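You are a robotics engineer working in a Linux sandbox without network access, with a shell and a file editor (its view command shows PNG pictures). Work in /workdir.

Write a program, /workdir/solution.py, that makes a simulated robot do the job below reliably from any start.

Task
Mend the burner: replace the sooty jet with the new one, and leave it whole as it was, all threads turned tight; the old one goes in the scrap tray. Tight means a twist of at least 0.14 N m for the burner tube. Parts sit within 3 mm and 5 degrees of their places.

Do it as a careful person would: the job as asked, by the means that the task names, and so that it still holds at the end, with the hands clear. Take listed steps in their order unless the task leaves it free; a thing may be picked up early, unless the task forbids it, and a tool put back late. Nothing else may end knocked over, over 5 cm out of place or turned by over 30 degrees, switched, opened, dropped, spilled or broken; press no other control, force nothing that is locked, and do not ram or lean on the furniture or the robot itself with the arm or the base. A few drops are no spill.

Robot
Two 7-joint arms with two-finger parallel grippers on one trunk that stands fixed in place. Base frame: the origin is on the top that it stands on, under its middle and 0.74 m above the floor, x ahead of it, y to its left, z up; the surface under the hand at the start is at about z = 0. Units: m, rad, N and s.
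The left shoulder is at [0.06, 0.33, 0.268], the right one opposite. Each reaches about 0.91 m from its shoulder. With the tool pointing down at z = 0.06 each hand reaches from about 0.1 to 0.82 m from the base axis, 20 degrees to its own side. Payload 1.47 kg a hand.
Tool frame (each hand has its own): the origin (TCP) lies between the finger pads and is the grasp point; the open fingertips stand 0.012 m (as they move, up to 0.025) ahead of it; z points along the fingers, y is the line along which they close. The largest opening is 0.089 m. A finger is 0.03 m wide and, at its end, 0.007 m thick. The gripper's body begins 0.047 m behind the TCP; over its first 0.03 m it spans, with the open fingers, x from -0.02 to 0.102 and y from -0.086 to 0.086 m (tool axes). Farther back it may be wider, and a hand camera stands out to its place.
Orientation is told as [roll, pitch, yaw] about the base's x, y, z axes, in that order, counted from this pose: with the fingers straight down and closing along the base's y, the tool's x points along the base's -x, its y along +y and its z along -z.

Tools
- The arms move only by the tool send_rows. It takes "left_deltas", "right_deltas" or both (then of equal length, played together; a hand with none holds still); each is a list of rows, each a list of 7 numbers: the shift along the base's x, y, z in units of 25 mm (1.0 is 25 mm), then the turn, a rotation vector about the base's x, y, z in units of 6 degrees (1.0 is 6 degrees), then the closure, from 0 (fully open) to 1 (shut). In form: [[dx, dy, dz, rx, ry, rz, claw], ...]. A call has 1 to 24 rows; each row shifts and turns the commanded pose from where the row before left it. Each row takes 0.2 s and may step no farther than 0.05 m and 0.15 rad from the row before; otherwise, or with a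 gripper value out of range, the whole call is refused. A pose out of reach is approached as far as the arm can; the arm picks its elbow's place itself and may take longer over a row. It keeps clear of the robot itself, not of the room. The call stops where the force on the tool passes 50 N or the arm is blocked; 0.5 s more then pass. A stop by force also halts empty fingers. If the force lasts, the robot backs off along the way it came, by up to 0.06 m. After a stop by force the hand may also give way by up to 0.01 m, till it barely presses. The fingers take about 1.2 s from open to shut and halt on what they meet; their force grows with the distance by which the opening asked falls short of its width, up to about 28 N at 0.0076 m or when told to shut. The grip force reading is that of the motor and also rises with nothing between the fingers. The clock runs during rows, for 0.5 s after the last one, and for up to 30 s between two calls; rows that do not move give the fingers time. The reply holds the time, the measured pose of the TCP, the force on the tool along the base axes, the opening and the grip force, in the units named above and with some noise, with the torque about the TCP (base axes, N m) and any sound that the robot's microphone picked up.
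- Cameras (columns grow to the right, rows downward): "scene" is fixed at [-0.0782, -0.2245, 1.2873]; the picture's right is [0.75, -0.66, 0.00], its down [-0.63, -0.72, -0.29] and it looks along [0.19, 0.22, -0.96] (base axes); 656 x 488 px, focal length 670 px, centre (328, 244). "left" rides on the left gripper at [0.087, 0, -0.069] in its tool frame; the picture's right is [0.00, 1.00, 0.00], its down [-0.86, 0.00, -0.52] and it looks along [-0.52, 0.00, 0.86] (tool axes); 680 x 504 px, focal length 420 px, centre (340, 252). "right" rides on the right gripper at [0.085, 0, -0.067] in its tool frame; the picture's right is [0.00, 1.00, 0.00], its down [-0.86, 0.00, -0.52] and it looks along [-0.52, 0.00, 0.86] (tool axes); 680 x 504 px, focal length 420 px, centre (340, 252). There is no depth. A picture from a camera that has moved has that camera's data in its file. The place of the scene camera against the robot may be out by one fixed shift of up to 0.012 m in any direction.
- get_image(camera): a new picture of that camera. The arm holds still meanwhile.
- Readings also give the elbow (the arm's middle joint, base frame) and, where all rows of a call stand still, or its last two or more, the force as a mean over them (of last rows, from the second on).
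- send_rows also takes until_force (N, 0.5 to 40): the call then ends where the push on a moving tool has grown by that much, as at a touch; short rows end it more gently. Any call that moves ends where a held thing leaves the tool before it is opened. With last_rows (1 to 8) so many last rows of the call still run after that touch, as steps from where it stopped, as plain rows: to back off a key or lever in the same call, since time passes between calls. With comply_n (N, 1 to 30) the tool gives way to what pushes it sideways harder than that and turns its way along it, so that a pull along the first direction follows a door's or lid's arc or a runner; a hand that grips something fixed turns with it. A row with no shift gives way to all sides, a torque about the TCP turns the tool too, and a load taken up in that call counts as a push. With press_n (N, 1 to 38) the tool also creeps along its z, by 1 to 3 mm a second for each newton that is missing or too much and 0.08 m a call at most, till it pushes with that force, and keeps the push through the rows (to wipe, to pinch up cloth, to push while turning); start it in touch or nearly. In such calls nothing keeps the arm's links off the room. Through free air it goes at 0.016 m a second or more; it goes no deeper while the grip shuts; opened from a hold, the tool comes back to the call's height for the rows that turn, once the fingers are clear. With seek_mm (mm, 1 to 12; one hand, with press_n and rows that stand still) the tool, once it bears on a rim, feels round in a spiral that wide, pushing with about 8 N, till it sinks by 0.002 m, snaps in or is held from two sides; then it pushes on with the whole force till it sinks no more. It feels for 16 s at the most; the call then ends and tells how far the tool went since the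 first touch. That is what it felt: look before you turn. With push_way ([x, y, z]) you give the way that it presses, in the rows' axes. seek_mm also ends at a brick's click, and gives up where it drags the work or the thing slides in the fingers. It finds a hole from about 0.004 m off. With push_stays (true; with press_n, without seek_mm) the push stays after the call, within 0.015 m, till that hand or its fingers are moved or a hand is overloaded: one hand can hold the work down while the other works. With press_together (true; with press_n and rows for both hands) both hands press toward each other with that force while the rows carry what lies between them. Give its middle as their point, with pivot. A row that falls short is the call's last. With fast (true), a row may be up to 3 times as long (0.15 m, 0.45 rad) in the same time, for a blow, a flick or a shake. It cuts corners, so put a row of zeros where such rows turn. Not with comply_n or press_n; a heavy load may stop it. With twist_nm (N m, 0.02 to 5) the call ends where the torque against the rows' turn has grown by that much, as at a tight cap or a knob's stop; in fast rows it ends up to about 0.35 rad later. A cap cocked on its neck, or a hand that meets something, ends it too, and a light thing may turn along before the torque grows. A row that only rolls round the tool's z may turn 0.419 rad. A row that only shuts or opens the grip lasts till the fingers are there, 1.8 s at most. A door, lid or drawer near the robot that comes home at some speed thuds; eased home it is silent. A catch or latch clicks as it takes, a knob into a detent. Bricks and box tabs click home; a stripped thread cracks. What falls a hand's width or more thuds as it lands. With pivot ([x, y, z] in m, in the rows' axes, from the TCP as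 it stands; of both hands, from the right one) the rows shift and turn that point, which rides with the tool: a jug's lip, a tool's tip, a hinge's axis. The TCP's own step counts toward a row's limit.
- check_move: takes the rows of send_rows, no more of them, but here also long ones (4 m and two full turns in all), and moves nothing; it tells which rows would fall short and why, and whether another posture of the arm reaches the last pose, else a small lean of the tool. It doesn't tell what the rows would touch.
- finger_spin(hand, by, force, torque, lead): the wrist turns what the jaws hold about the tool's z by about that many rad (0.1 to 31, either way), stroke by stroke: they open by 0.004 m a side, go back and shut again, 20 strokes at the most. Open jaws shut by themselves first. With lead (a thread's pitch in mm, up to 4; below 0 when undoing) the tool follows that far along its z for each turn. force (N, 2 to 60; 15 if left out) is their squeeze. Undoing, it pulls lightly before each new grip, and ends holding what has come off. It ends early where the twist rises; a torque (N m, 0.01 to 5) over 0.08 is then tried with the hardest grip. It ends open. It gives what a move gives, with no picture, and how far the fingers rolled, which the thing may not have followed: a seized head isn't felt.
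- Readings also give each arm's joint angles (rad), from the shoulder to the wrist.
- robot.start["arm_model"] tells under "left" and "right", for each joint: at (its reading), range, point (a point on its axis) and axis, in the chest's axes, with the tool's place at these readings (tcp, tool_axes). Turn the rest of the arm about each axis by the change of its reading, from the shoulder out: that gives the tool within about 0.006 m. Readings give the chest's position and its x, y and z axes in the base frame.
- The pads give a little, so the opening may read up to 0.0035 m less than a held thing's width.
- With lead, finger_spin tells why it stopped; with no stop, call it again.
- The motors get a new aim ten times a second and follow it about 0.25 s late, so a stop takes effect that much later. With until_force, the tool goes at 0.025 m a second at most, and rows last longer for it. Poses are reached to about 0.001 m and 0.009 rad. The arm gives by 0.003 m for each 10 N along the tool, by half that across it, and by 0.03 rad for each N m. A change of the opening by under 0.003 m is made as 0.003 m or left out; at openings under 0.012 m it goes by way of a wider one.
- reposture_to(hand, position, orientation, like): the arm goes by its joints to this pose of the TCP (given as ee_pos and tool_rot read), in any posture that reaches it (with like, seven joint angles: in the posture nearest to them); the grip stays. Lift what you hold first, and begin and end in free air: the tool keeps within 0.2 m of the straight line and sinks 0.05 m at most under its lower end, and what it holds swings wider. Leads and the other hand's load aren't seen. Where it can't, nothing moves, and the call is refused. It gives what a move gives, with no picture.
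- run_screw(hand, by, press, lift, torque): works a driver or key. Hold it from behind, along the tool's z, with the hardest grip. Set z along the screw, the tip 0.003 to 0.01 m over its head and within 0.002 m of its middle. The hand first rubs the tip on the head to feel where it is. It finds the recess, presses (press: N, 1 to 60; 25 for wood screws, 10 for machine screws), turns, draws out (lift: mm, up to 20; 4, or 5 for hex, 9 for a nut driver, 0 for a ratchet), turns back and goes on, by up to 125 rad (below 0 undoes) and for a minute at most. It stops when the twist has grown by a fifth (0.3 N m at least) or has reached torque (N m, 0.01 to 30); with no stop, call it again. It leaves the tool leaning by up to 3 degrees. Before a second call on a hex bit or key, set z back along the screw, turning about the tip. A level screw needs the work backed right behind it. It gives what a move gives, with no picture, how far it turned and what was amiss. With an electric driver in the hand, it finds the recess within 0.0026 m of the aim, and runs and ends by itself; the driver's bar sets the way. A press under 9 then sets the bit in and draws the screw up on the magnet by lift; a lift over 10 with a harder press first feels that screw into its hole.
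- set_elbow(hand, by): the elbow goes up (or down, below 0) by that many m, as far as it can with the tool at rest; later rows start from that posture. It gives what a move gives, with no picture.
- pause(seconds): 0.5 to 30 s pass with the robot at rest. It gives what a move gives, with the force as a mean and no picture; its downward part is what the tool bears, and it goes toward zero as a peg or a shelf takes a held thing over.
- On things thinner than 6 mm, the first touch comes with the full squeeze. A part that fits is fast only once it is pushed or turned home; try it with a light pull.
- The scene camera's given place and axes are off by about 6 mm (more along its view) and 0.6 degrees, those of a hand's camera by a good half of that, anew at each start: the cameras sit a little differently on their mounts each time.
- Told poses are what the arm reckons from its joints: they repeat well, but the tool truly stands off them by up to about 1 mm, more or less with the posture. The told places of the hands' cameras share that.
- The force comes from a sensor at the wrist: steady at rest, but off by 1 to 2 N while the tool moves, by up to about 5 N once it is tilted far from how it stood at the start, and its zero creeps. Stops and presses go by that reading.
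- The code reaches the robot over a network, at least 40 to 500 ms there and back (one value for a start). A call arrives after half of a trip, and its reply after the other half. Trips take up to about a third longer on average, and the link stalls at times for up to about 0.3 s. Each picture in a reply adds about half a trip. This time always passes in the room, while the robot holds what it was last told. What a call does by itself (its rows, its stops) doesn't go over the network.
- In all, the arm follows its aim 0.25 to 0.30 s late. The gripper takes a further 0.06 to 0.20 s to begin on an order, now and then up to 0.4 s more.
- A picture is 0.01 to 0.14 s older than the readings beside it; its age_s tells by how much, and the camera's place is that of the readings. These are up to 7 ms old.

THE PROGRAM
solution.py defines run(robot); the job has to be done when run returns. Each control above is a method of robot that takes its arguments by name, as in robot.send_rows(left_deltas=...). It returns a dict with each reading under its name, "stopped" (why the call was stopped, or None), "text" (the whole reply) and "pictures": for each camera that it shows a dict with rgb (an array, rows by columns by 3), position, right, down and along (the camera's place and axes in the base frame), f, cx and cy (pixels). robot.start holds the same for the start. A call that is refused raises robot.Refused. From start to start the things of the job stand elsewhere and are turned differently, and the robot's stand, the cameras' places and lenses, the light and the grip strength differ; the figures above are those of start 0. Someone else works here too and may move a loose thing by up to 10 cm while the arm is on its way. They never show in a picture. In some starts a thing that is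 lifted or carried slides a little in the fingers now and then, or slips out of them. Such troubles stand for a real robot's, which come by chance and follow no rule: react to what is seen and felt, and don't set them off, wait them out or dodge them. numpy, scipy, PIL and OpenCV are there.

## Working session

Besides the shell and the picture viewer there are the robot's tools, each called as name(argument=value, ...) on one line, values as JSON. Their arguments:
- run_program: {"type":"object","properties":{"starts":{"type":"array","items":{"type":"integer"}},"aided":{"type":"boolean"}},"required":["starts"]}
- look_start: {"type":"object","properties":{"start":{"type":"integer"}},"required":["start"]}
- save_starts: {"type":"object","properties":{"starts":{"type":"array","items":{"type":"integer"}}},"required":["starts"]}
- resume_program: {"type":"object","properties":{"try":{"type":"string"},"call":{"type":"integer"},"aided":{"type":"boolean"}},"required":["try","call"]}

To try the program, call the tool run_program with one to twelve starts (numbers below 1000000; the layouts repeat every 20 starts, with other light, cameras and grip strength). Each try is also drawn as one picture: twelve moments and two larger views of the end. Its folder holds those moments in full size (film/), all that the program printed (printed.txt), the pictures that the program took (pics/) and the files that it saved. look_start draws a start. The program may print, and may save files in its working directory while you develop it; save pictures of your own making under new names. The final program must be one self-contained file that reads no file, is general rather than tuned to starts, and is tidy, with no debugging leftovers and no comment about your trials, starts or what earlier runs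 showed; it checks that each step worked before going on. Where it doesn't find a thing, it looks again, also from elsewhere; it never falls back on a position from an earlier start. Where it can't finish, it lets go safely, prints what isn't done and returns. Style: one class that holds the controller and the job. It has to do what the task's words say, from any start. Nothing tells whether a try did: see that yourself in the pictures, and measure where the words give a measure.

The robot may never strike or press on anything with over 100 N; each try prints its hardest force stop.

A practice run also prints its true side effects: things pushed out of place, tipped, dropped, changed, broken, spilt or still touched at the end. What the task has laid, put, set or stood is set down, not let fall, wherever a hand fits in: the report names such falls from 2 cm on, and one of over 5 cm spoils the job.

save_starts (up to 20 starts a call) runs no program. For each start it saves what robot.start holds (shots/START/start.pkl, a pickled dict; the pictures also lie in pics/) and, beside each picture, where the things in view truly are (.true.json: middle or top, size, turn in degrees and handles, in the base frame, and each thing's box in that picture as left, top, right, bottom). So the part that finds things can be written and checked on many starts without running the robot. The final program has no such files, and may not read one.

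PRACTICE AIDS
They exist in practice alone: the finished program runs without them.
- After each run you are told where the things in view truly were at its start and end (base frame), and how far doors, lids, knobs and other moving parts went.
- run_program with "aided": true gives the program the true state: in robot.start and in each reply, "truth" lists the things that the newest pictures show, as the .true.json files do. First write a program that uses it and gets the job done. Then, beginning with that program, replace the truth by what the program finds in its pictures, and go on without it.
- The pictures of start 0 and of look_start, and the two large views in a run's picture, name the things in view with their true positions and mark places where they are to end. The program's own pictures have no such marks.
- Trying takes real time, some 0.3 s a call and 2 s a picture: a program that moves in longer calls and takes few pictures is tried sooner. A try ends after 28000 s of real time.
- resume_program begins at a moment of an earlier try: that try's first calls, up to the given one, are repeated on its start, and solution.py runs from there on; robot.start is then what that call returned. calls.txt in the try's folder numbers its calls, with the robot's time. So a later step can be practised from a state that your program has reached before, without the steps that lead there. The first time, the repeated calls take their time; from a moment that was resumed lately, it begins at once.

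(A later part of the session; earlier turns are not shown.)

run_program(starts=[162,166,167,169,171,173,174,175,176,177,178,179], aided=true)

```text
start 162: the program ran to its end; ended at 419 s after 291 calls; force stops 0; side effects: none; picture: runs/064_start162/film.png
truly, at the start (base frame, m): wind shield middle [0.235, 0.095, 0.109], turned -90.0 degrees; new jet middle [0.245, 0.173, 0.006], turned 110.0 degrees; burner tube middle [0.235, 0.095, 0.104], turned -90.0 degrees; burner leaflet middle [0.487, 0.201, 0.133], turned -95.0 degrees; bench burner middle [0.235, 0.095, 0.038], turned -90.0 degrees; small gas can middle [0.215, -0.185, 0.07], turned -90.0 degrees; scrap tray middle [0.165, 0.255, 0.009], turned -90.0 degrees
truly, at the end (base frame, m): wind shield middle [0.234, 0.09, 0.109], turned -93.0 degrees; burner tube middle [0.233, 0.09, 0.104], turned 132.0 degrees; sooty jet middle [0.165, 0.254, 0.019], turned -35.0 degrees; scrap tray top [0.165, 0.255, 0.004], turned -90.0 degrees; bench burner middle [0.233, 0.09, 0.038], turned -87.0 degrees; scrap tray middle [0.165, 0.255, 0.009], turned -90.0 degrees; burner leaflet middle [0.501, 0.197, 0.133], turned -92.0 degrees; small gas can middle [0.215, -0.185, 0.07], turned -90.0 degrees
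The burner is mended.
t 419.4

start 166: the program ran to its end; ended at 481 s after 345 calls; force stops 0; side effects: none; picture: runs/064_start166/film.png
truly, at the start (base frame, m): wind shield middle [0.335, 0.145, 0.109], turned -90.0 degrees; new jet middle [0.066, 0.158, 0.006], turned 38.0 degrees; burner tube middle [0.335, 0.145, 0.104], turned -90.0 degrees; scrap tray top [0.265, 0.305, 0.004], turned -90.0 degrees; burner leaflet middle [0.509, 0.117, 0.133], turned -89.0 degrees; small gas can middle [0.315, -0.135, 0.07], turned -90.0 degrees; bench burner middle [0.335, 0.145, 0.038], turned -90.0 degrees; scrap tray middle [0.265, 0.305, 0.009], turned -90.0 degrees
truly, at the end (base frame, m): wind shield middle [0.333, 0.143, 0.109], turned -91.0 degrees; burner tube middle [0.332, 0.144, 0.104], turned 6.0 degrees; sooty jet middle [0.262, 0.305, 0.019], turned -89.0 degrees; scrap tray top [0.265, 0.305, 0.004], turned -90.0 degrees; burner leaflet middle [0.509, 0.117, 0.133], turned -89.0 degrees; bench burner middle [0.332, 0.144, 0.038], turned -89.0 degrees; scrap tray middle [0.265, 0.305, 0.009], turned -90.0 degrees; small gas can middle [0.315, -0.135, 0.07], turned -90.0 degrees
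Setback: the shield is not where it was.
The burner is mended.
t 480.5

start 167: the program ran to its end; ended at 409 s after 267 calls; force stops 0; side effects: none; picture: runs/064_start167/film.png
truly, at the start (base frame, m): wind shield middle [0.335, 0.145, 0.109], turned -90.0 degrees; new jet middle [0.082, 0.141, 0.006], turned 170.0 degrees; burner tube middle [0.335, 0.145, 0.104], turned -90.0 degrees; scrap tray top [0.265, 0.305, 0.004], turned -90.0 degrees; burner leaflet middle [0.561, 0.114, 0.133], turned -90.0 degrees; bench burner middle [0.335, 0.145, 0.038], turned -90.0 degrees; small gas can middle [0.315, -0.135, 0.07], turned -90.0 degrees; scrap tray middle [0.265, 0.305, 0.009], turned -90.0 degrees; thumbtack middle [0.245, -0.215, 0.016], turned -90.0 degrees
truly, at the end (base frame, m): wind shield middle [0.335, 0.145, 0.109], turned -90.0 degrees; burner tube middle [0.335, 0.145, 0.104], turned 94.0 degrees; sooty jet middle [0.263, 0.306, 0.019], turned -90.0 degrees; scrap tray top [0.265, 0.306, 0.004], turned -90.0 degrees; bench burner middle [0.335, 0.145, 0.038], turned -90.0 degrees; burner leaflet middle [0.561, 0.114, 0.133], turned -90.0 degrees; scrap tray middle [0.265, 0.306, 0.009], turned -90.0 degrees; small gas can middle [0.315, -0.135, 0.07], turned -90.0 degrees
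The burner is mended.
t 409.3

start 169: the program ran to its end; ended at 426 s after 276 calls; force stops 0; side effects: none; picture: runs/064_start169/film.png
truly, at the start (base frame, m): wind shield middle [0.235, 0.145, 0.109], turned -90.0 degrees; new jet middle [0.208, 0.053, 0.006], turned -87.0 degrees; burner tube middle [0.235, 0.145, 0.104], turned -90.0 degrees; scrap tray top [0.105, 0.101, 0.004], turned 51.0 degrees; burner leaflet middle [0.477, 0.26, 0.133], turned -84.0 degrees; bench burner middle [0.235, 0.145, 0.038], turned -90.0 degrees; small gas can middle [0.215, -0.135, 0.07], turned -90.0 degrees; scrap tray middle [0.105, 0.101, 0.009], turned 51.0 degrees; refill leaflet middle [0.514, -0.345, 0.133], turned -90.0 degrees
truly, at the end (base frame, m): wind shield middle [0.235, 0.14, 0.109], turned -91.0 degrees; burner tube middle [0.234, 0.14, 0.104], turned 103.0 degrees; sooty jet middle [0.099, 0.121, 0.01], turned 41.0 degrees; scrap tray top [0.105, 0.101, 0.004], turned 51.0 degrees; bench burner middle [0.234, 0.14, 0.038], turned -93.0 degrees; scrap tray middle [0.105, 0.101, 0.009], turned 51.0 degrees; burner leaflet middle [0.477, 0.26, 0.133], turned -84.0 degrees; small gas can middle [0.215, -0.135, 0.07], turned -90.0 degrees
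The burner is mended.
t 426.3

start 171: the program ran to its end; ended at 388 s after 252 calls; force stops 0; side effects: none; picture: runs/064_start171/film.png
truly, at the start (base frame, m): wind shield middle [0.285, 0.045, 0.109], turned -90.0 degrees; new jet middle [0.19, 0.121, 0.006], turned -23.0 degrees; burner tube middle [0.285, 0.045, 0.104], turned -90.0 degrees; scrap tray top [0.215, 0.205, 0.004], turned -90.0 degrees; burner leaflet middle [0.531, 0.094, 0.133], turned -86.0 degrees; bench burner middle [0.285, 0.045, 0.038], turned -90.0 degrees; small gas can middle [0.265, -0.235, 0.07], turned -90.0 degrees; scrap tray middle [0.215, 0.205, 0.009], turned -90.0 degrees
truly, at the end (base frame, m): wind shield middle [0.285, 0.042, 0.109], turned -89.0 degrees; burner tube middle [0.285, 0.042, 0.104], turned 158.0 degrees; sooty jet middle [0.205, 0.221, 0.01], turned -155.0 degrees; scrap tray top [0.215, 0.206, 0.004], turned -90.0 degrees; bench burner middle [0.285, 0.042, 0.038], turned -90.0 degrees; burner leaflet middle [0.531, 0.094, 0.133], turned -86.0 degrees; scrap tray middle [0.215, 0.206, 0.009], turned -90.0 degrees; small gas can middle [0.265, -0.235, 0.07], turned -90.0 degrees
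The burner is mended.
t 388.4

start 173: the program ran to its end; ended at 665 s after 442 calls; force stops 0; side effects: none; picture: runs/064_start173/film.png
truly, at the start (base frame, m): wind shield middle [0.235, 0.145, 0.109], turned -90.0 degrees; new jet middle [0.274, -0.005, 0.006], turned 81.0 degrees; burner tube middle [0.235, 0.145, 0.104], turned -90.0 degrees; burner leaflet middle [0.433, 0.249, 0.133], turned -100.0 degrees; small gas can middle [0.215, -0.135, 0.07], turned -90.0 degrees; bench burner middle [0.235, 0.145, 0.038], turned -90.0 degrees
truly, at the end (base frame, m): wind shield middle [0.236, 0.141, 0.109], turned -90.0 degrees; burner tube middle [0.236, 0.141, 0.104], turned -70.0 degrees; sooty jet middle [0.108, 0.109, 0.01], turned 107.0 degrees; bench burner middle [0.236, 0.141, 0.038], turned -89.0 degrees; burner leaflet middle [0.433, 0.249, 0.133], turned -100.0 degrees; scrap tray middle [0.091, 0.091, 0.009], turned 80.0 degrees; small gas can middle [0.215, -0.135, 0.07], turned -90.0 degrees
Setback: the left hand did not get where it was sent.
Setback: the left hand did not get where it was sent.
Setback: the left hand did not get where it was sent.
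Setback: the left hand did not get where it was sent.
Setback: the right hand did not get where it was sent.
The burner is mended.
t 665.3

start 174: the program ran to its end; ended at 401 s after 257 calls; force stops 0; side effects: none; picture: runs/064_start174/film.png
truly, at the start (base frame, m): wind shield middle [0.335, 0.095, 0.109], turned -90.0 degrees; new jet middle [0.119, -0.002, 0.006], turned 72.0 degrees; burner tube middle [0.335, 0.095, 0.104], turned -90.0 degrees; scrap tray top [0.265, 0.255, 0.004], turned -90.0 degrees; burner leaflet middle [0.572, 0.075, 0.133], turned -106.0 degrees; bench burner middle [0.335, 0.095, 0.038], turned -90.0 degrees; small gas can middle [0.315, -0.185, 0.07], turned -90.0 degrees; scrap tray middle [0.265, 0.255, 0.009], turned -90.0 degrees
truly, at the end (base frame, m): wind shield middle [0.333, 0.095, 0.109], turned -90.0 degrees; burner tube middle [0.333, 0.094, 0.104], turned 81.0 degrees; sooty jet middle [0.267, 0.279, 0.01], turned 15.0 degrees; scrap tray top [0.265, 0.256, 0.004], turned -90.0 degrees; bench burner middle [0.333, 0.094, 0.038], turned -91.0 degrees; burner leaflet middle [0.572, 0.075, 0.133], turned -106.0 degrees; scrap tray middle [0.265, 0.256, 0.009], turned -90.0 degrees; small gas can middle [0.315, -0.185, 0.07], turned -90.0 degrees
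The burner is mended.
t 400.9

start 175: the program ran to its end; ended at 431 s after 269 calls; force stops 0; side effects: none; picture: runs/064_start175/film.png
truly, at the start (base frame, m): wind shield middle [0.335, 0.145, 0.109], turned -90.0 degrees; new jet middle [0.299, 0.23, 0.006], turned -76.0 degrees; burner tube middle [0.335, 0.145, 0.104], turned -90.0 degrees; scrap tray top [0.265, 0.305, 0.004], turned -90.0 degrees; burner leaflet middle [0.579, 0.108, 0.133], turned -92.0 degrees; bench burner middle [0.335, 0.145, 0.038], turned -90.0 degrees; small gas can middle [0.315, -0.135, 0.07], turned -90.0 degrees; scrap tray middle [0.265, 0.305, 0.009], turned -90.0 degrees
truly, at the end (base frame, m): wind shield middle [0.334, 0.144, 0.109], turned -90.0 degrees; burner tube middle [0.334, 0.143, 0.104], turned 98.0 degrees; sooty jet middle [0.263, 0.306, 0.019], turned -90.0 degrees; scrap tray top [0.265, 0.306, 0.004], turned -90.0 degrees; bench burner middle [0.334, 0.143, 0.038], turned -90.0 degrees; burner leaflet middle [0.579, 0.108, 0.133], turned -92.0 degrees; scrap tray middle [0.265, 0.306, 0.009], turned -90.0 degrees; small gas can middle [0.315, -0.135, 0.07], turned -90.0 degrees
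The burner is mended.
t 430.9

start 176: the program ran to its end; ended at 437 s after 255 calls; force stops 0; side effects: none; picture: runs/064_start176/film.png
truly, at the start (base frame, m): wind shield middle [0.335, 0.145, 0.109], turned -90.0 degrees; new jet middle [0.221, -0.048, 0.006], turned -104.0 degrees; burner tube middle [0.335, 0.145, 0.104], turned -90.0 degrees; scrap tray top [0.265, 0.305, 0.004], turned -90.0 degrees; burner leaflet middle [0.616, 0.111, 0.133], turned -90.0 degrees; small gas can middle [0.315, -0.135, 0.07], turned -90.0 degrees; bench burner middle [0.335, 0.145, 0.038], turned -90.0 degrees; scrap tray middle [0.265, 0.305, 0.009], turned -90.0 degrees
truly, at the end (base frame, m): wind shield middle [0.33, 0.141, 0.109], turned -91.0 degrees; burner tube middle [0.33, 0.142, 0.104], turned 128.0 degrees; sooty jet middle [0.264, 0.306, 0.019], turned -89.0 degrees; scrap tray top [0.265, 0.305, 0.004], turned -90.0 degrees; bench burner middle [0.33, 0.142, 0.038], turned -87.0 degrees; scrap tray middle [0.265, 0.305, 0.009], turned -90.0 degrees; burner leaflet middle [0.616, 0.111, 0.133], turned -90.0 degrees; small gas can middle [0.315, -0.135, 0.07], turned -90.0 degrees
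The burner is mended.
t 436.7

start 177: the program ran to its end; ended at 730 s after 392 calls; force stops 0; side effects: none; picture: runs/064_start177/film.png
truly, at the start (base frame, m): wind shield middle [0.285, 0.045, 0.109], turned -90.0 degrees; new jet middle [0.229, -0.159, 0.006], turned -23.0 degrees; burner tube middle [0.285, 0.045, 0.104], turned -90.0 degrees; scrap tray top [0.215, 0.205, 0.004], turned -90.0 degrees; small gas can middle [0.265, -0.235, 0.07], turned -90.0 degrees; burner leaflet middle [0.497, 0.166, 0.133], turned -93.0 degrees; bench burner middle [0.285, 0.045, 0.038], turned -90.0 degrees; scrap tray middle [0.215, 0.205, 0.009], turned -90.0 degrees; thumbtack middle [0.195, -0.315, 0.016], turned -90.0 degrees; thumbtack middle [0.195, -0.355, 0.016], turned -90.0 degrees
truly, at the end (base frame, m): wind shield middle [0.28, 0.039, 0.109], turned -90.0 degrees; burner tube middle [0.279, 0.04, 0.104], turned 96.0 degrees; sooty jet middle [0.205, 0.223, 0.01], turned -133.0 degrees; scrap tray top [0.215, 0.205, 0.004], turned -90.0 degrees; bench burner middle [0.279, 0.04, 0.038], turned -90.0 degrees; burner leaflet middle [0.497, 0.166, 0.133], turned -93.0 degrees; scrap tray middle [0.215, 0.205, 0.009], turned -90.0 degrees; small gas can middle [0.265, -0.235, 0.07], turned -90.0 degrees
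Setback: the new jet is not where it was.
Setback: the fingers met something on the way down to the new jet.
Setback: the fingers met something on the way down to the new jet.
The burner is mended.
t 729.4

start 178: the program ran to its end; ended at 412 s after 288 calls; force stops 0; side effects: none; picture: runs/064_start178/film.png
truly, at the start (base frame, m): wind shield middle [0.285, 0.045, 0.109], turned -90.0 degrees; new jet middle [0.369, 0.012, 0.006], turned -11.0 degrees; burner tube middle [0.285, 0.045, 0.104], turned -90.0 degrees; scrap tray top [0.215, 0.205, 0.004], turned -90.0 degrees; burner leaflet middle [0.504, 0.003, 0.133], turned -91.0 degrees; small gas can middle [0.265, -0.235, 0.07], turned -90.0 degrees; bench burner middle [0.285, 0.045, 0.038], turned -90.0 degrees; scrap tray middle [0.215, 0.205, 0.009], turned -90.0 degrees; thumbtack middle [0.195, -0.315, 0.016], turned -90.0 degrees; thumbtack middle [0.195, -0.355, 0.016], turned -90.0 degrees
truly, at the end (base frame, m): wind shield middle [0.281, 0.044, 0.109], turned -93.0 degrees; new jet middle [0.282, 0.044, 0.082], turned -90.0 degrees; burner tube middle [0.282, 0.043, 0.104], turned 145.0 degrees; sooty jet middle [0.191, 0.21, 0.01], turned 61.0 degrees; scrap tray top [0.215, 0.205, 0.004], turned -90.0 degrees; bench burner middle [0.282, 0.043, 0.038], turned -91.0 degrees; burner leaflet middle [0.504, 0.003, 0.133], turned -91.0 degrees; scrap tray middle [0.215, 0.205, 0.009], turned -90.0 degrees; small gas can middle [0.265, -0.235, 0.07], turned -90.0 degrees
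Setback: the new jet slipped out of the fingers.
The burner is mended.
t 412.1

start 179: the program ran to its end; ended at 539 s after 350 calls; force stops 0; side effects: none; picture: runs/064_start179/film.png
truly, at the start (base frame, m): wind shield middle [0.285, 0.045, 0.109], turned -90.0 degrees; new jet middle [0.331, -0.112, 0.006], turned -135.0 degrees; burner tube middle [0.285, 0.045, 0.104], turned -90.0 degrees; scrap tray top [0.215, 0.205, 0.004], turned -90.0 degrees; small gas can middle [0.265, -0.235, 0.07], turned -90.0 degrees; bench burner middle [0.285, 0.045, 0.038], turned -90.0 degrees; burner leaflet middle [0.566, 0.137, 0.133], turned -89.0 degrees; scrap tray middle [0.215, 0.205, 0.009], turned -90.0 degrees; thumbtack middle [0.195, -0.315, 0.016], turned -90.0 degrees; thumbtack middle [0.195, -0.355, 0.016], turned -90.0 degrees
truly, at the end (base frame, m): wind shield middle [0.283, 0.045, 0.109], turned -89.0 degrees; new jet middle [0.283, 0.045, 0.081], turned -29.0 degrees; burner tube middle [0.282, 0.044, 0.104], turned 136.0 degrees; sooty jet middle [0.213, 0.206, 0.01], turned -162.0 degrees; scrap tray top [0.215, 0.206, 0.004], turned -91.0 degrees; bench burner middle [0.282, 0.044, 0.038], turned -89.0 degrees; scrap tray middle [0.215, 0.206, 0.009], turned -91.0 degrees; burner leaflet middle [0.566, 0.137, 0.133], turned -89.0 degrees; small gas can middle [0.265, -0.235, 0.07], turned -90.0 degrees
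Setback: the shield slipped out of the fingers.
Setback: the tray is not where it was.
Setback: the old jet slipped out of the fingers.
The burner is mended.
t 538.6
```

```bash
cd /workdir; cat dev/n.sh dev/l.sh; grep -n -B4 -A1 "#!" runs/064_start173/log.txt | cut -c1-330
```

```text
#!/bin/bash
# notes of a run: dev/n.sh 032 [start] [from] [to]
for f in /workdir/runs/$1_start$2*/log.txt; do echo "== $f" | sed 's/.*runs.//'; awk -v a=${3:-0} -v b=${4:-99999} '$1>=a && $1<=b && $2 ~ /^#/' $f | sed -E 's/ +/ /g; s/\[ /[/g; s/ 38\. 0\. 90\. ?\]/]/; s/\. /  /g; s/ +/ /g' | cut -c1-${W:-170}; done
#!/bin/bash
# all calls of a run: dev/l.sh 032 start from to ; checks shortened
awk -v a=${3:-0} -v b=${4:-99999} '$1>=a && $1<=b && $2!="pic"' /workdir/runs/$1_start$2/log.txt | sed -E "s/ +/ /g; s/\[ /[/g; s/check: (right|left) hand would fall short: row ([0-9]+)[0-9, ]* \(row [0-9]+: the arm (would meet the |is )?/x\1 r\2 /; s/; (no clear|another).*//; s/short by //; s/'//g; s/stopped in row ([0-9]+) \((right|left) hand\): the force on the tool changed.*/touch r\1/; s/hand out of reach, approached as far as the arm can://" | cut -c1-${W:-190}
191- 258.6 l n3  p=[239.5 199.8 114.9] r=[ -0.3 -41.7 -94.7] F=[0.0, 0.3, 0.2] Tz=-0.01 op=89.0 q=[-23 -47  22 177  59  74  45] el=505 
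192- 258.6 pic 27
193- 258.6 # confirm burner [234.9 144.5  38.    0.   90. ] q=0.84 err [0.9 0.5 0. ] y-89 t0
194- 259.7 l n1  p=[240.1 199.  113.9] r=[ -0.1 -41.7 -94.7] F=[0.1, 0.3, 0.4] Tz=-0.02 op=89.0 q=[-22 -46  22 177  60  74  45] el=506 left hand out of reach, approached as far as the arm can: row 1 (row 1: the arm would meet the robot's body; short by 0.024 m and 0.0 rad)
195: 259.7 #! the left hand did not get where it was sent
196- 260.6 l n1  p=[240.1 199.  113.9] r=[ -0.1 -41.7 -94.7] F=[-0.1, 0.4, 0.4] Tz=0.0 op=89.0 q=[-22 -46  22 177  60  74  45] el=505 
--
204- 283.9 l n1  p=[239.6 198.9 113.6] r=[  0.2 -42.  -95.1] F=[0.1, 0.4, 0.4] Tz=-0.02 op=89.0 q=[-23 -47  23 177  60  75  44] el=505 
205- 283.9 pic 28
206- 283.9 # confirm burner [234.9 144.5  38.    0.   90. ] q=0.84 err [0.9 0.5 0. ] y-89 t0
207- 285.0 l n1  p=[239.4 197.5 111.8] r=[  0.2 -42.  -95.1] F=[0.0, 0.5, 0.3] Tz=0.0 op=89.0 q=[-23 -46  23 178  61  74  44] el=506 left hand out of reach, approached as far as the arm can: row 1 (row 1: the arm would meet the robot's body; short by 0.022 m and 0.0 rad)
208: 285.0 #! the left hand did not get where it was sent
209- 285.8 l n1  p=[239.5 197.6 111.9] r=[  0.2 -42.  -95.1] F=[-0.1, 0.6, 0.3] Tz=0.01 op=89.0 q=[-23 -46  23 178  61  74  44] el=506 
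--
217- 309.4 l n1  p=[239.7 198.8 114.2] r=[  0.4 -42.1 -94.9] F=[0.0, 0.6, 0.4] Tz=-0.01 op=89.0 q=[-22 -47  21 178  60  74  45] el=505 
218- 309.4 pic 29
219- 309.4 # confirm burner [234.8 144.6  38.    0.   90. ] q=0.84 err [0.8 0.6 0. ] y-89 t0
220- 310.5 l n1  p=[239.8 198.8 114.3] r=[  0.4 -42.1 -94.9] F=[0.1, 0.4, 0.4] Tz=-0.02 op=89.0 q=[-22 -47  21 178  60  74  45] el=505 left hand out of reach, approached as far as the arm can: row 1 (row 1: the arm would meet the robot's body; short by 0.025 m and 0.0 rad)
221: 310.5 #! the left hand did not get where it was sent
222- 311.4 l n1  p=[239.8 198.8 114.3] r=[  0.4 -42.1 -94.9] F=[0.0, 0.5, 0.2] Tz=-0.01 op=89.0 q=[-22 -47  21 178  60  74  45] el=505 
--
231- 336.0 l n1  p=[239.4 199.2 114.4] r=[  0.4 -42.1 -95.4] F=[0.1, 0.6, 0.4] Tz=-0.02 op=89.0 q=[-23 -47  22 178  60  75  44] el=505 
232- 336.0 pic 30
233- 336.0 # confirm burner [234.7 144.5  38.    0.   90. ] q=0.83 err [0.7 0.5 0. ] y-89 t0
234- 337.1 l n1  p=[238.9 198.7 113.2] r=[  0.5 -42.1 -95.4] F=[0.0, 0.6, 0.2] Tz=0.0 op=89.0 q=[-23 -47  22 178  60  74  44] el=505 left hand out of reach, approached as far as the arm can: row 1 (row 1: the arm would meet the robot's body; short by 0.024 m and 0.0 rad)
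235: 337.1 #! the left hand did not get where it was sent
236- 337.9 l n1  p=[238.9 198.7 113.3] r=[  0.5 -42.  -95.4] F=[0.2, 0.6, 0.3] Tz=-0.02 op=89.0 q=[-23 -47  22 178  60  74  44] el=505 
--
314- 449.5 r n1  p=[212.3 141.2  94.3] r=[ -0.1 -45.7   0.2] F=[0.3, -0.4, -0.6] Tz=0.04 op=28.2 q=[ 62  22  29 123 -68  63 -44] el=524 
315- 450.7 r n2  p=[211.6 141.1 134.3] r=[ -0.1 -45.7   0.2] F=[0.5, -0.3, -0.4] Tz=0.02 op=28.2 q=[ 61  16  30 123 -63  65 -50] el=537 
316- 450.7 check: right hand would fall short: row 1, 2, 3 (row 1: the arm would meet the other arm; short by 0.013 m and 0.419 rad; another posture of the arm reaches 
317- 451.9 r n7  p=[213.  142.1 134.9] r=[ -0.1 -43.4  -0.3] F=[0.5, -0.2, -0.9] Tz=0.02 op=28.2 q=[ 60  16  30 122 -61  63 -52] el=538 right hand out of reach, approached as far as the arm can: row 1 (row 1: the arm would meet the other arm; short by 0.002 m and 0.07 rad)
318: 451.9 #! the right hand did not get where it was sent
319- 454.6 r n9  p=[ 271.5 -110.1  349.9] r=[  0.2 -43.3 -26. ] F=[0.2, 0.0, -0.7] Tz=-0.02 op=28.2 q=[ 54 -38  18 138 -32  83 -81] el=530 
```

```bash
cd /workdir; grep -n -B4 -A1 "#!" runs/064_start177/log.txt | cut -c1-300; echo; grep -n -B6 -A12 "#!" runs/064_start178/log.txt | cut -c1-260
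```

```text
175- 315.3 r n24  p=[324.8 -80.6 195.8] r=[  -0.3   24.4 -153.9] F=[-0.7, -2.3, 0.1] Tz=0.09 op=28.1 q=[ 26 -36  22 162  10  30  13] el=533 
176- 320.5 r n21  p=[326.1 -85.7  67. ] r=[ -0.6  45.3 -29.8] F=[0.4, 2.2, -1.4] Tz=0.21 op=28.1 q=[ 143  -34 -119  131    8   59 -129] el=497 
177- 320.5 pic 27
178- 320.5 # confirm new jet [325.4 -73.4   6.  -28.9   0. ] q=0.02 err [ 52.4 -28.4   0. ] y79 t90
179: 320.5 #! the new jet is not where it was
180- 324.4 r n10  p=[ 300.2 -220.6  330.1] r=[ -0.4  20.1 -30.3] F=[-0.1, 1.2, -0.2] Tz=0.06 op=28.1 q=[  69  -43  -39  128   -7   96 -110] el=509 
--
203- 363.8 pic 38
204- 363.8 # confirm new jet [266.4 -40.5   6.  332.2   0. ] q=0.66 err [-1.6  0.5  0. ] y78 t90
205- 365.8 r n1  p=[275.2 -44.6  50.3] r=[  0.   -0.1 152.3] F=[-0.3, 0.4, 0.2] Tz=-0.01 op=28.1 q=[ 79  -1 -26 152   0  28  81] el=561 
206- 367.9 r n5 {'until_force': 3.0} p=[275.1 -44.4  33.3] r=[  0.   -0.1 152.2] F=[-0.5, 0.5, 0.6] Tz=0.0 op=28.1 q=[ 79   3 -25 152   3  25  78] el=558 stopped in row 5 (right hand): the force on the tool changed by as much as was asked; the commanded pose now lies on the row's line, as far along 
207: 367.9 #! the fingers met something on the way down to the new jet
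208- 371.7 r n13  p=[459.9 189.8 330.2] r=[  -0.1   19.9 -159.8] F=[-0.9, -1.6, -0.2] Tz=0.06 op=28.1 q=[ 72  24 -21  76  -2  65  34] el=515 
--
233- 414.9 pic 49
234- 414.9 # confirm new jet [266.4 -40.8   6.  332.2   0. ] q=0.68 err [-1.6  0.2  0. ] y78 t90
235- 417.0 r n1  p=[275.5 -45.2  51.8] r=[  0.  -15.  152.1] F=[-0.4, 1.2, 0.0] Tz=0.02 op=28.1 q=[ 41   2   6 148  24  37  54] el=559 
236- 419.2 r n5 {'until_force': 3.0} p=[275.6 -45.4  33.4] r=[  0.  -14.9 152.1] F=[0.2, 1.1, 0.5] Tz=0.04 op=28.1 q=[ 41   5   6 148  26  33  53] el=555 stopped in row 5 (right hand): the force on the tool changed by as much as was asked; the commanded pose now lies on the row's line, as far along 
237: 419.2 #! the fingers met something on the way down to the new jet
238- 423.0 r n14  p=[460.  189.1 330.5] r=[  -0.1   20.  -159.8] F=[-0.8, -1.1, 0.4] Tz=0.04 op=28.1 q=[ 47  23  13  76 -19  66  43] el=517 

151- 201.5 # confirm new jet [368.7   9.8   6.  242.7   0. ] q=0.79 err [-0.3 -2.2  0. ] y-11 t90
152- 202.5 r n1  p=[364.5   0.3  51. ] r=[   0.2   15.  -117.5] F=[0.3, -0.2, 0.2] Tz=0.01 op=28.0 q=[ 43   9   5 145  15  11 -29] el=549 
153- 204.5 r n5 {'until_force': 3.0} p=[364.6   0.7  27.9] r=[   0.2   15.  -117.1] F=[0.3, 0.1, 0.5] Tz=0.0 op=28.0 q=[ 42  14   7 145  17   7 -32] el=540 stopped in row 5 (right hand): the force on the tool changed by as much as was asked; the commanded pose
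154- 205.3 r n1  p=[364.6   0.2  28.9] r=[   0.2   14.9 -117. ] F=[0.3, 0.1, 0.1] Tz=0.0 op=28.0 q=[ 42  14   6 145  17   7 -32] el=541 
155- 206.7 r n1  p=[364.6   0.3  28.8] r=[   0.2   14.9 -117. ] F=[0.5, 0.0, 0.5] Tz=0.0 op=13.6 q=[ 42  14   6 145  17   7 -32] el=541 
156- 214.6 r n17  p=[300.9 215.1 166. ] r=[  -0.2   15.  -150. ] F=[0.4, -0.3, 0.9] Tz=0.01 op=0.0 q=[ 53  21  17 105 -22  45  53] el=525 heard: thud | stopped in row 14 (right hand): the held thing left the tool; the commanded pose is now the measured one
157: 214.6 #! the new jet slipped out of the fingers
158- 217.2 r n6  p=[459.8 189.7 329.9] r=[   0.    19.8 -160.1] F=[0.5, -0.7, 0.5] Tz=0.03 op=0.0 q=[ 47  24  13  75 -19  67  43] el=516 
159- 217.2 pic 26
160- 219.1 r n6 {'fast': True} p=[499.3  30.3 329.3] r=[   0.2   18.  -170.1] F=[0.3, -0.6, 0.5] Tz=0.03 op=0.0 q=[ 35   5   8  99 -12  61  38] el=555 
161- 219.1 pic 27
162- 221.7 r n9 {'fast': True} p=[ 520.  -140.4  330.1] r=[  -0.1   15.  -179.8] F=[0.5, -0.5, 0.8] Tz=0.01 op=0.0 q=[ 25  -7   0 112  -7  61  27] el=565 
163- 221.7 pic 28
164- 225.1 r n9 {'fast': True} p=[220.5 -60.8 330.5] r=[  -0.3   20.  -110. ] F=[0.2, -0.2, 0.2] Tz=0.01 op=0.0 q=[ 53 -50   2 146   7  65 -17] el=498 
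165- 225.1 pic 29
166- 227.0 r n6 {'fast': True} p=[180.3 170.9 329.6] r=[   0.3   19.8 -109.9] F=[0.2, -0.4, -0.2] Tz=0.0 op=0.0 q=[ 54  -9  22 116   1  53   6] el=565 
167- 227.0 pic 30
168- 229.5 r n7 {'fast': True} p=[259.8 249.7 329.9] r=[ -0.2  20.  -40. ] F=[-0.6, 0.4, -1.1] Tz=-0.04 op=0.0 q=[ 55  24  12  73  15  79 -76] el=516 
169- 229.5 pic 31
```

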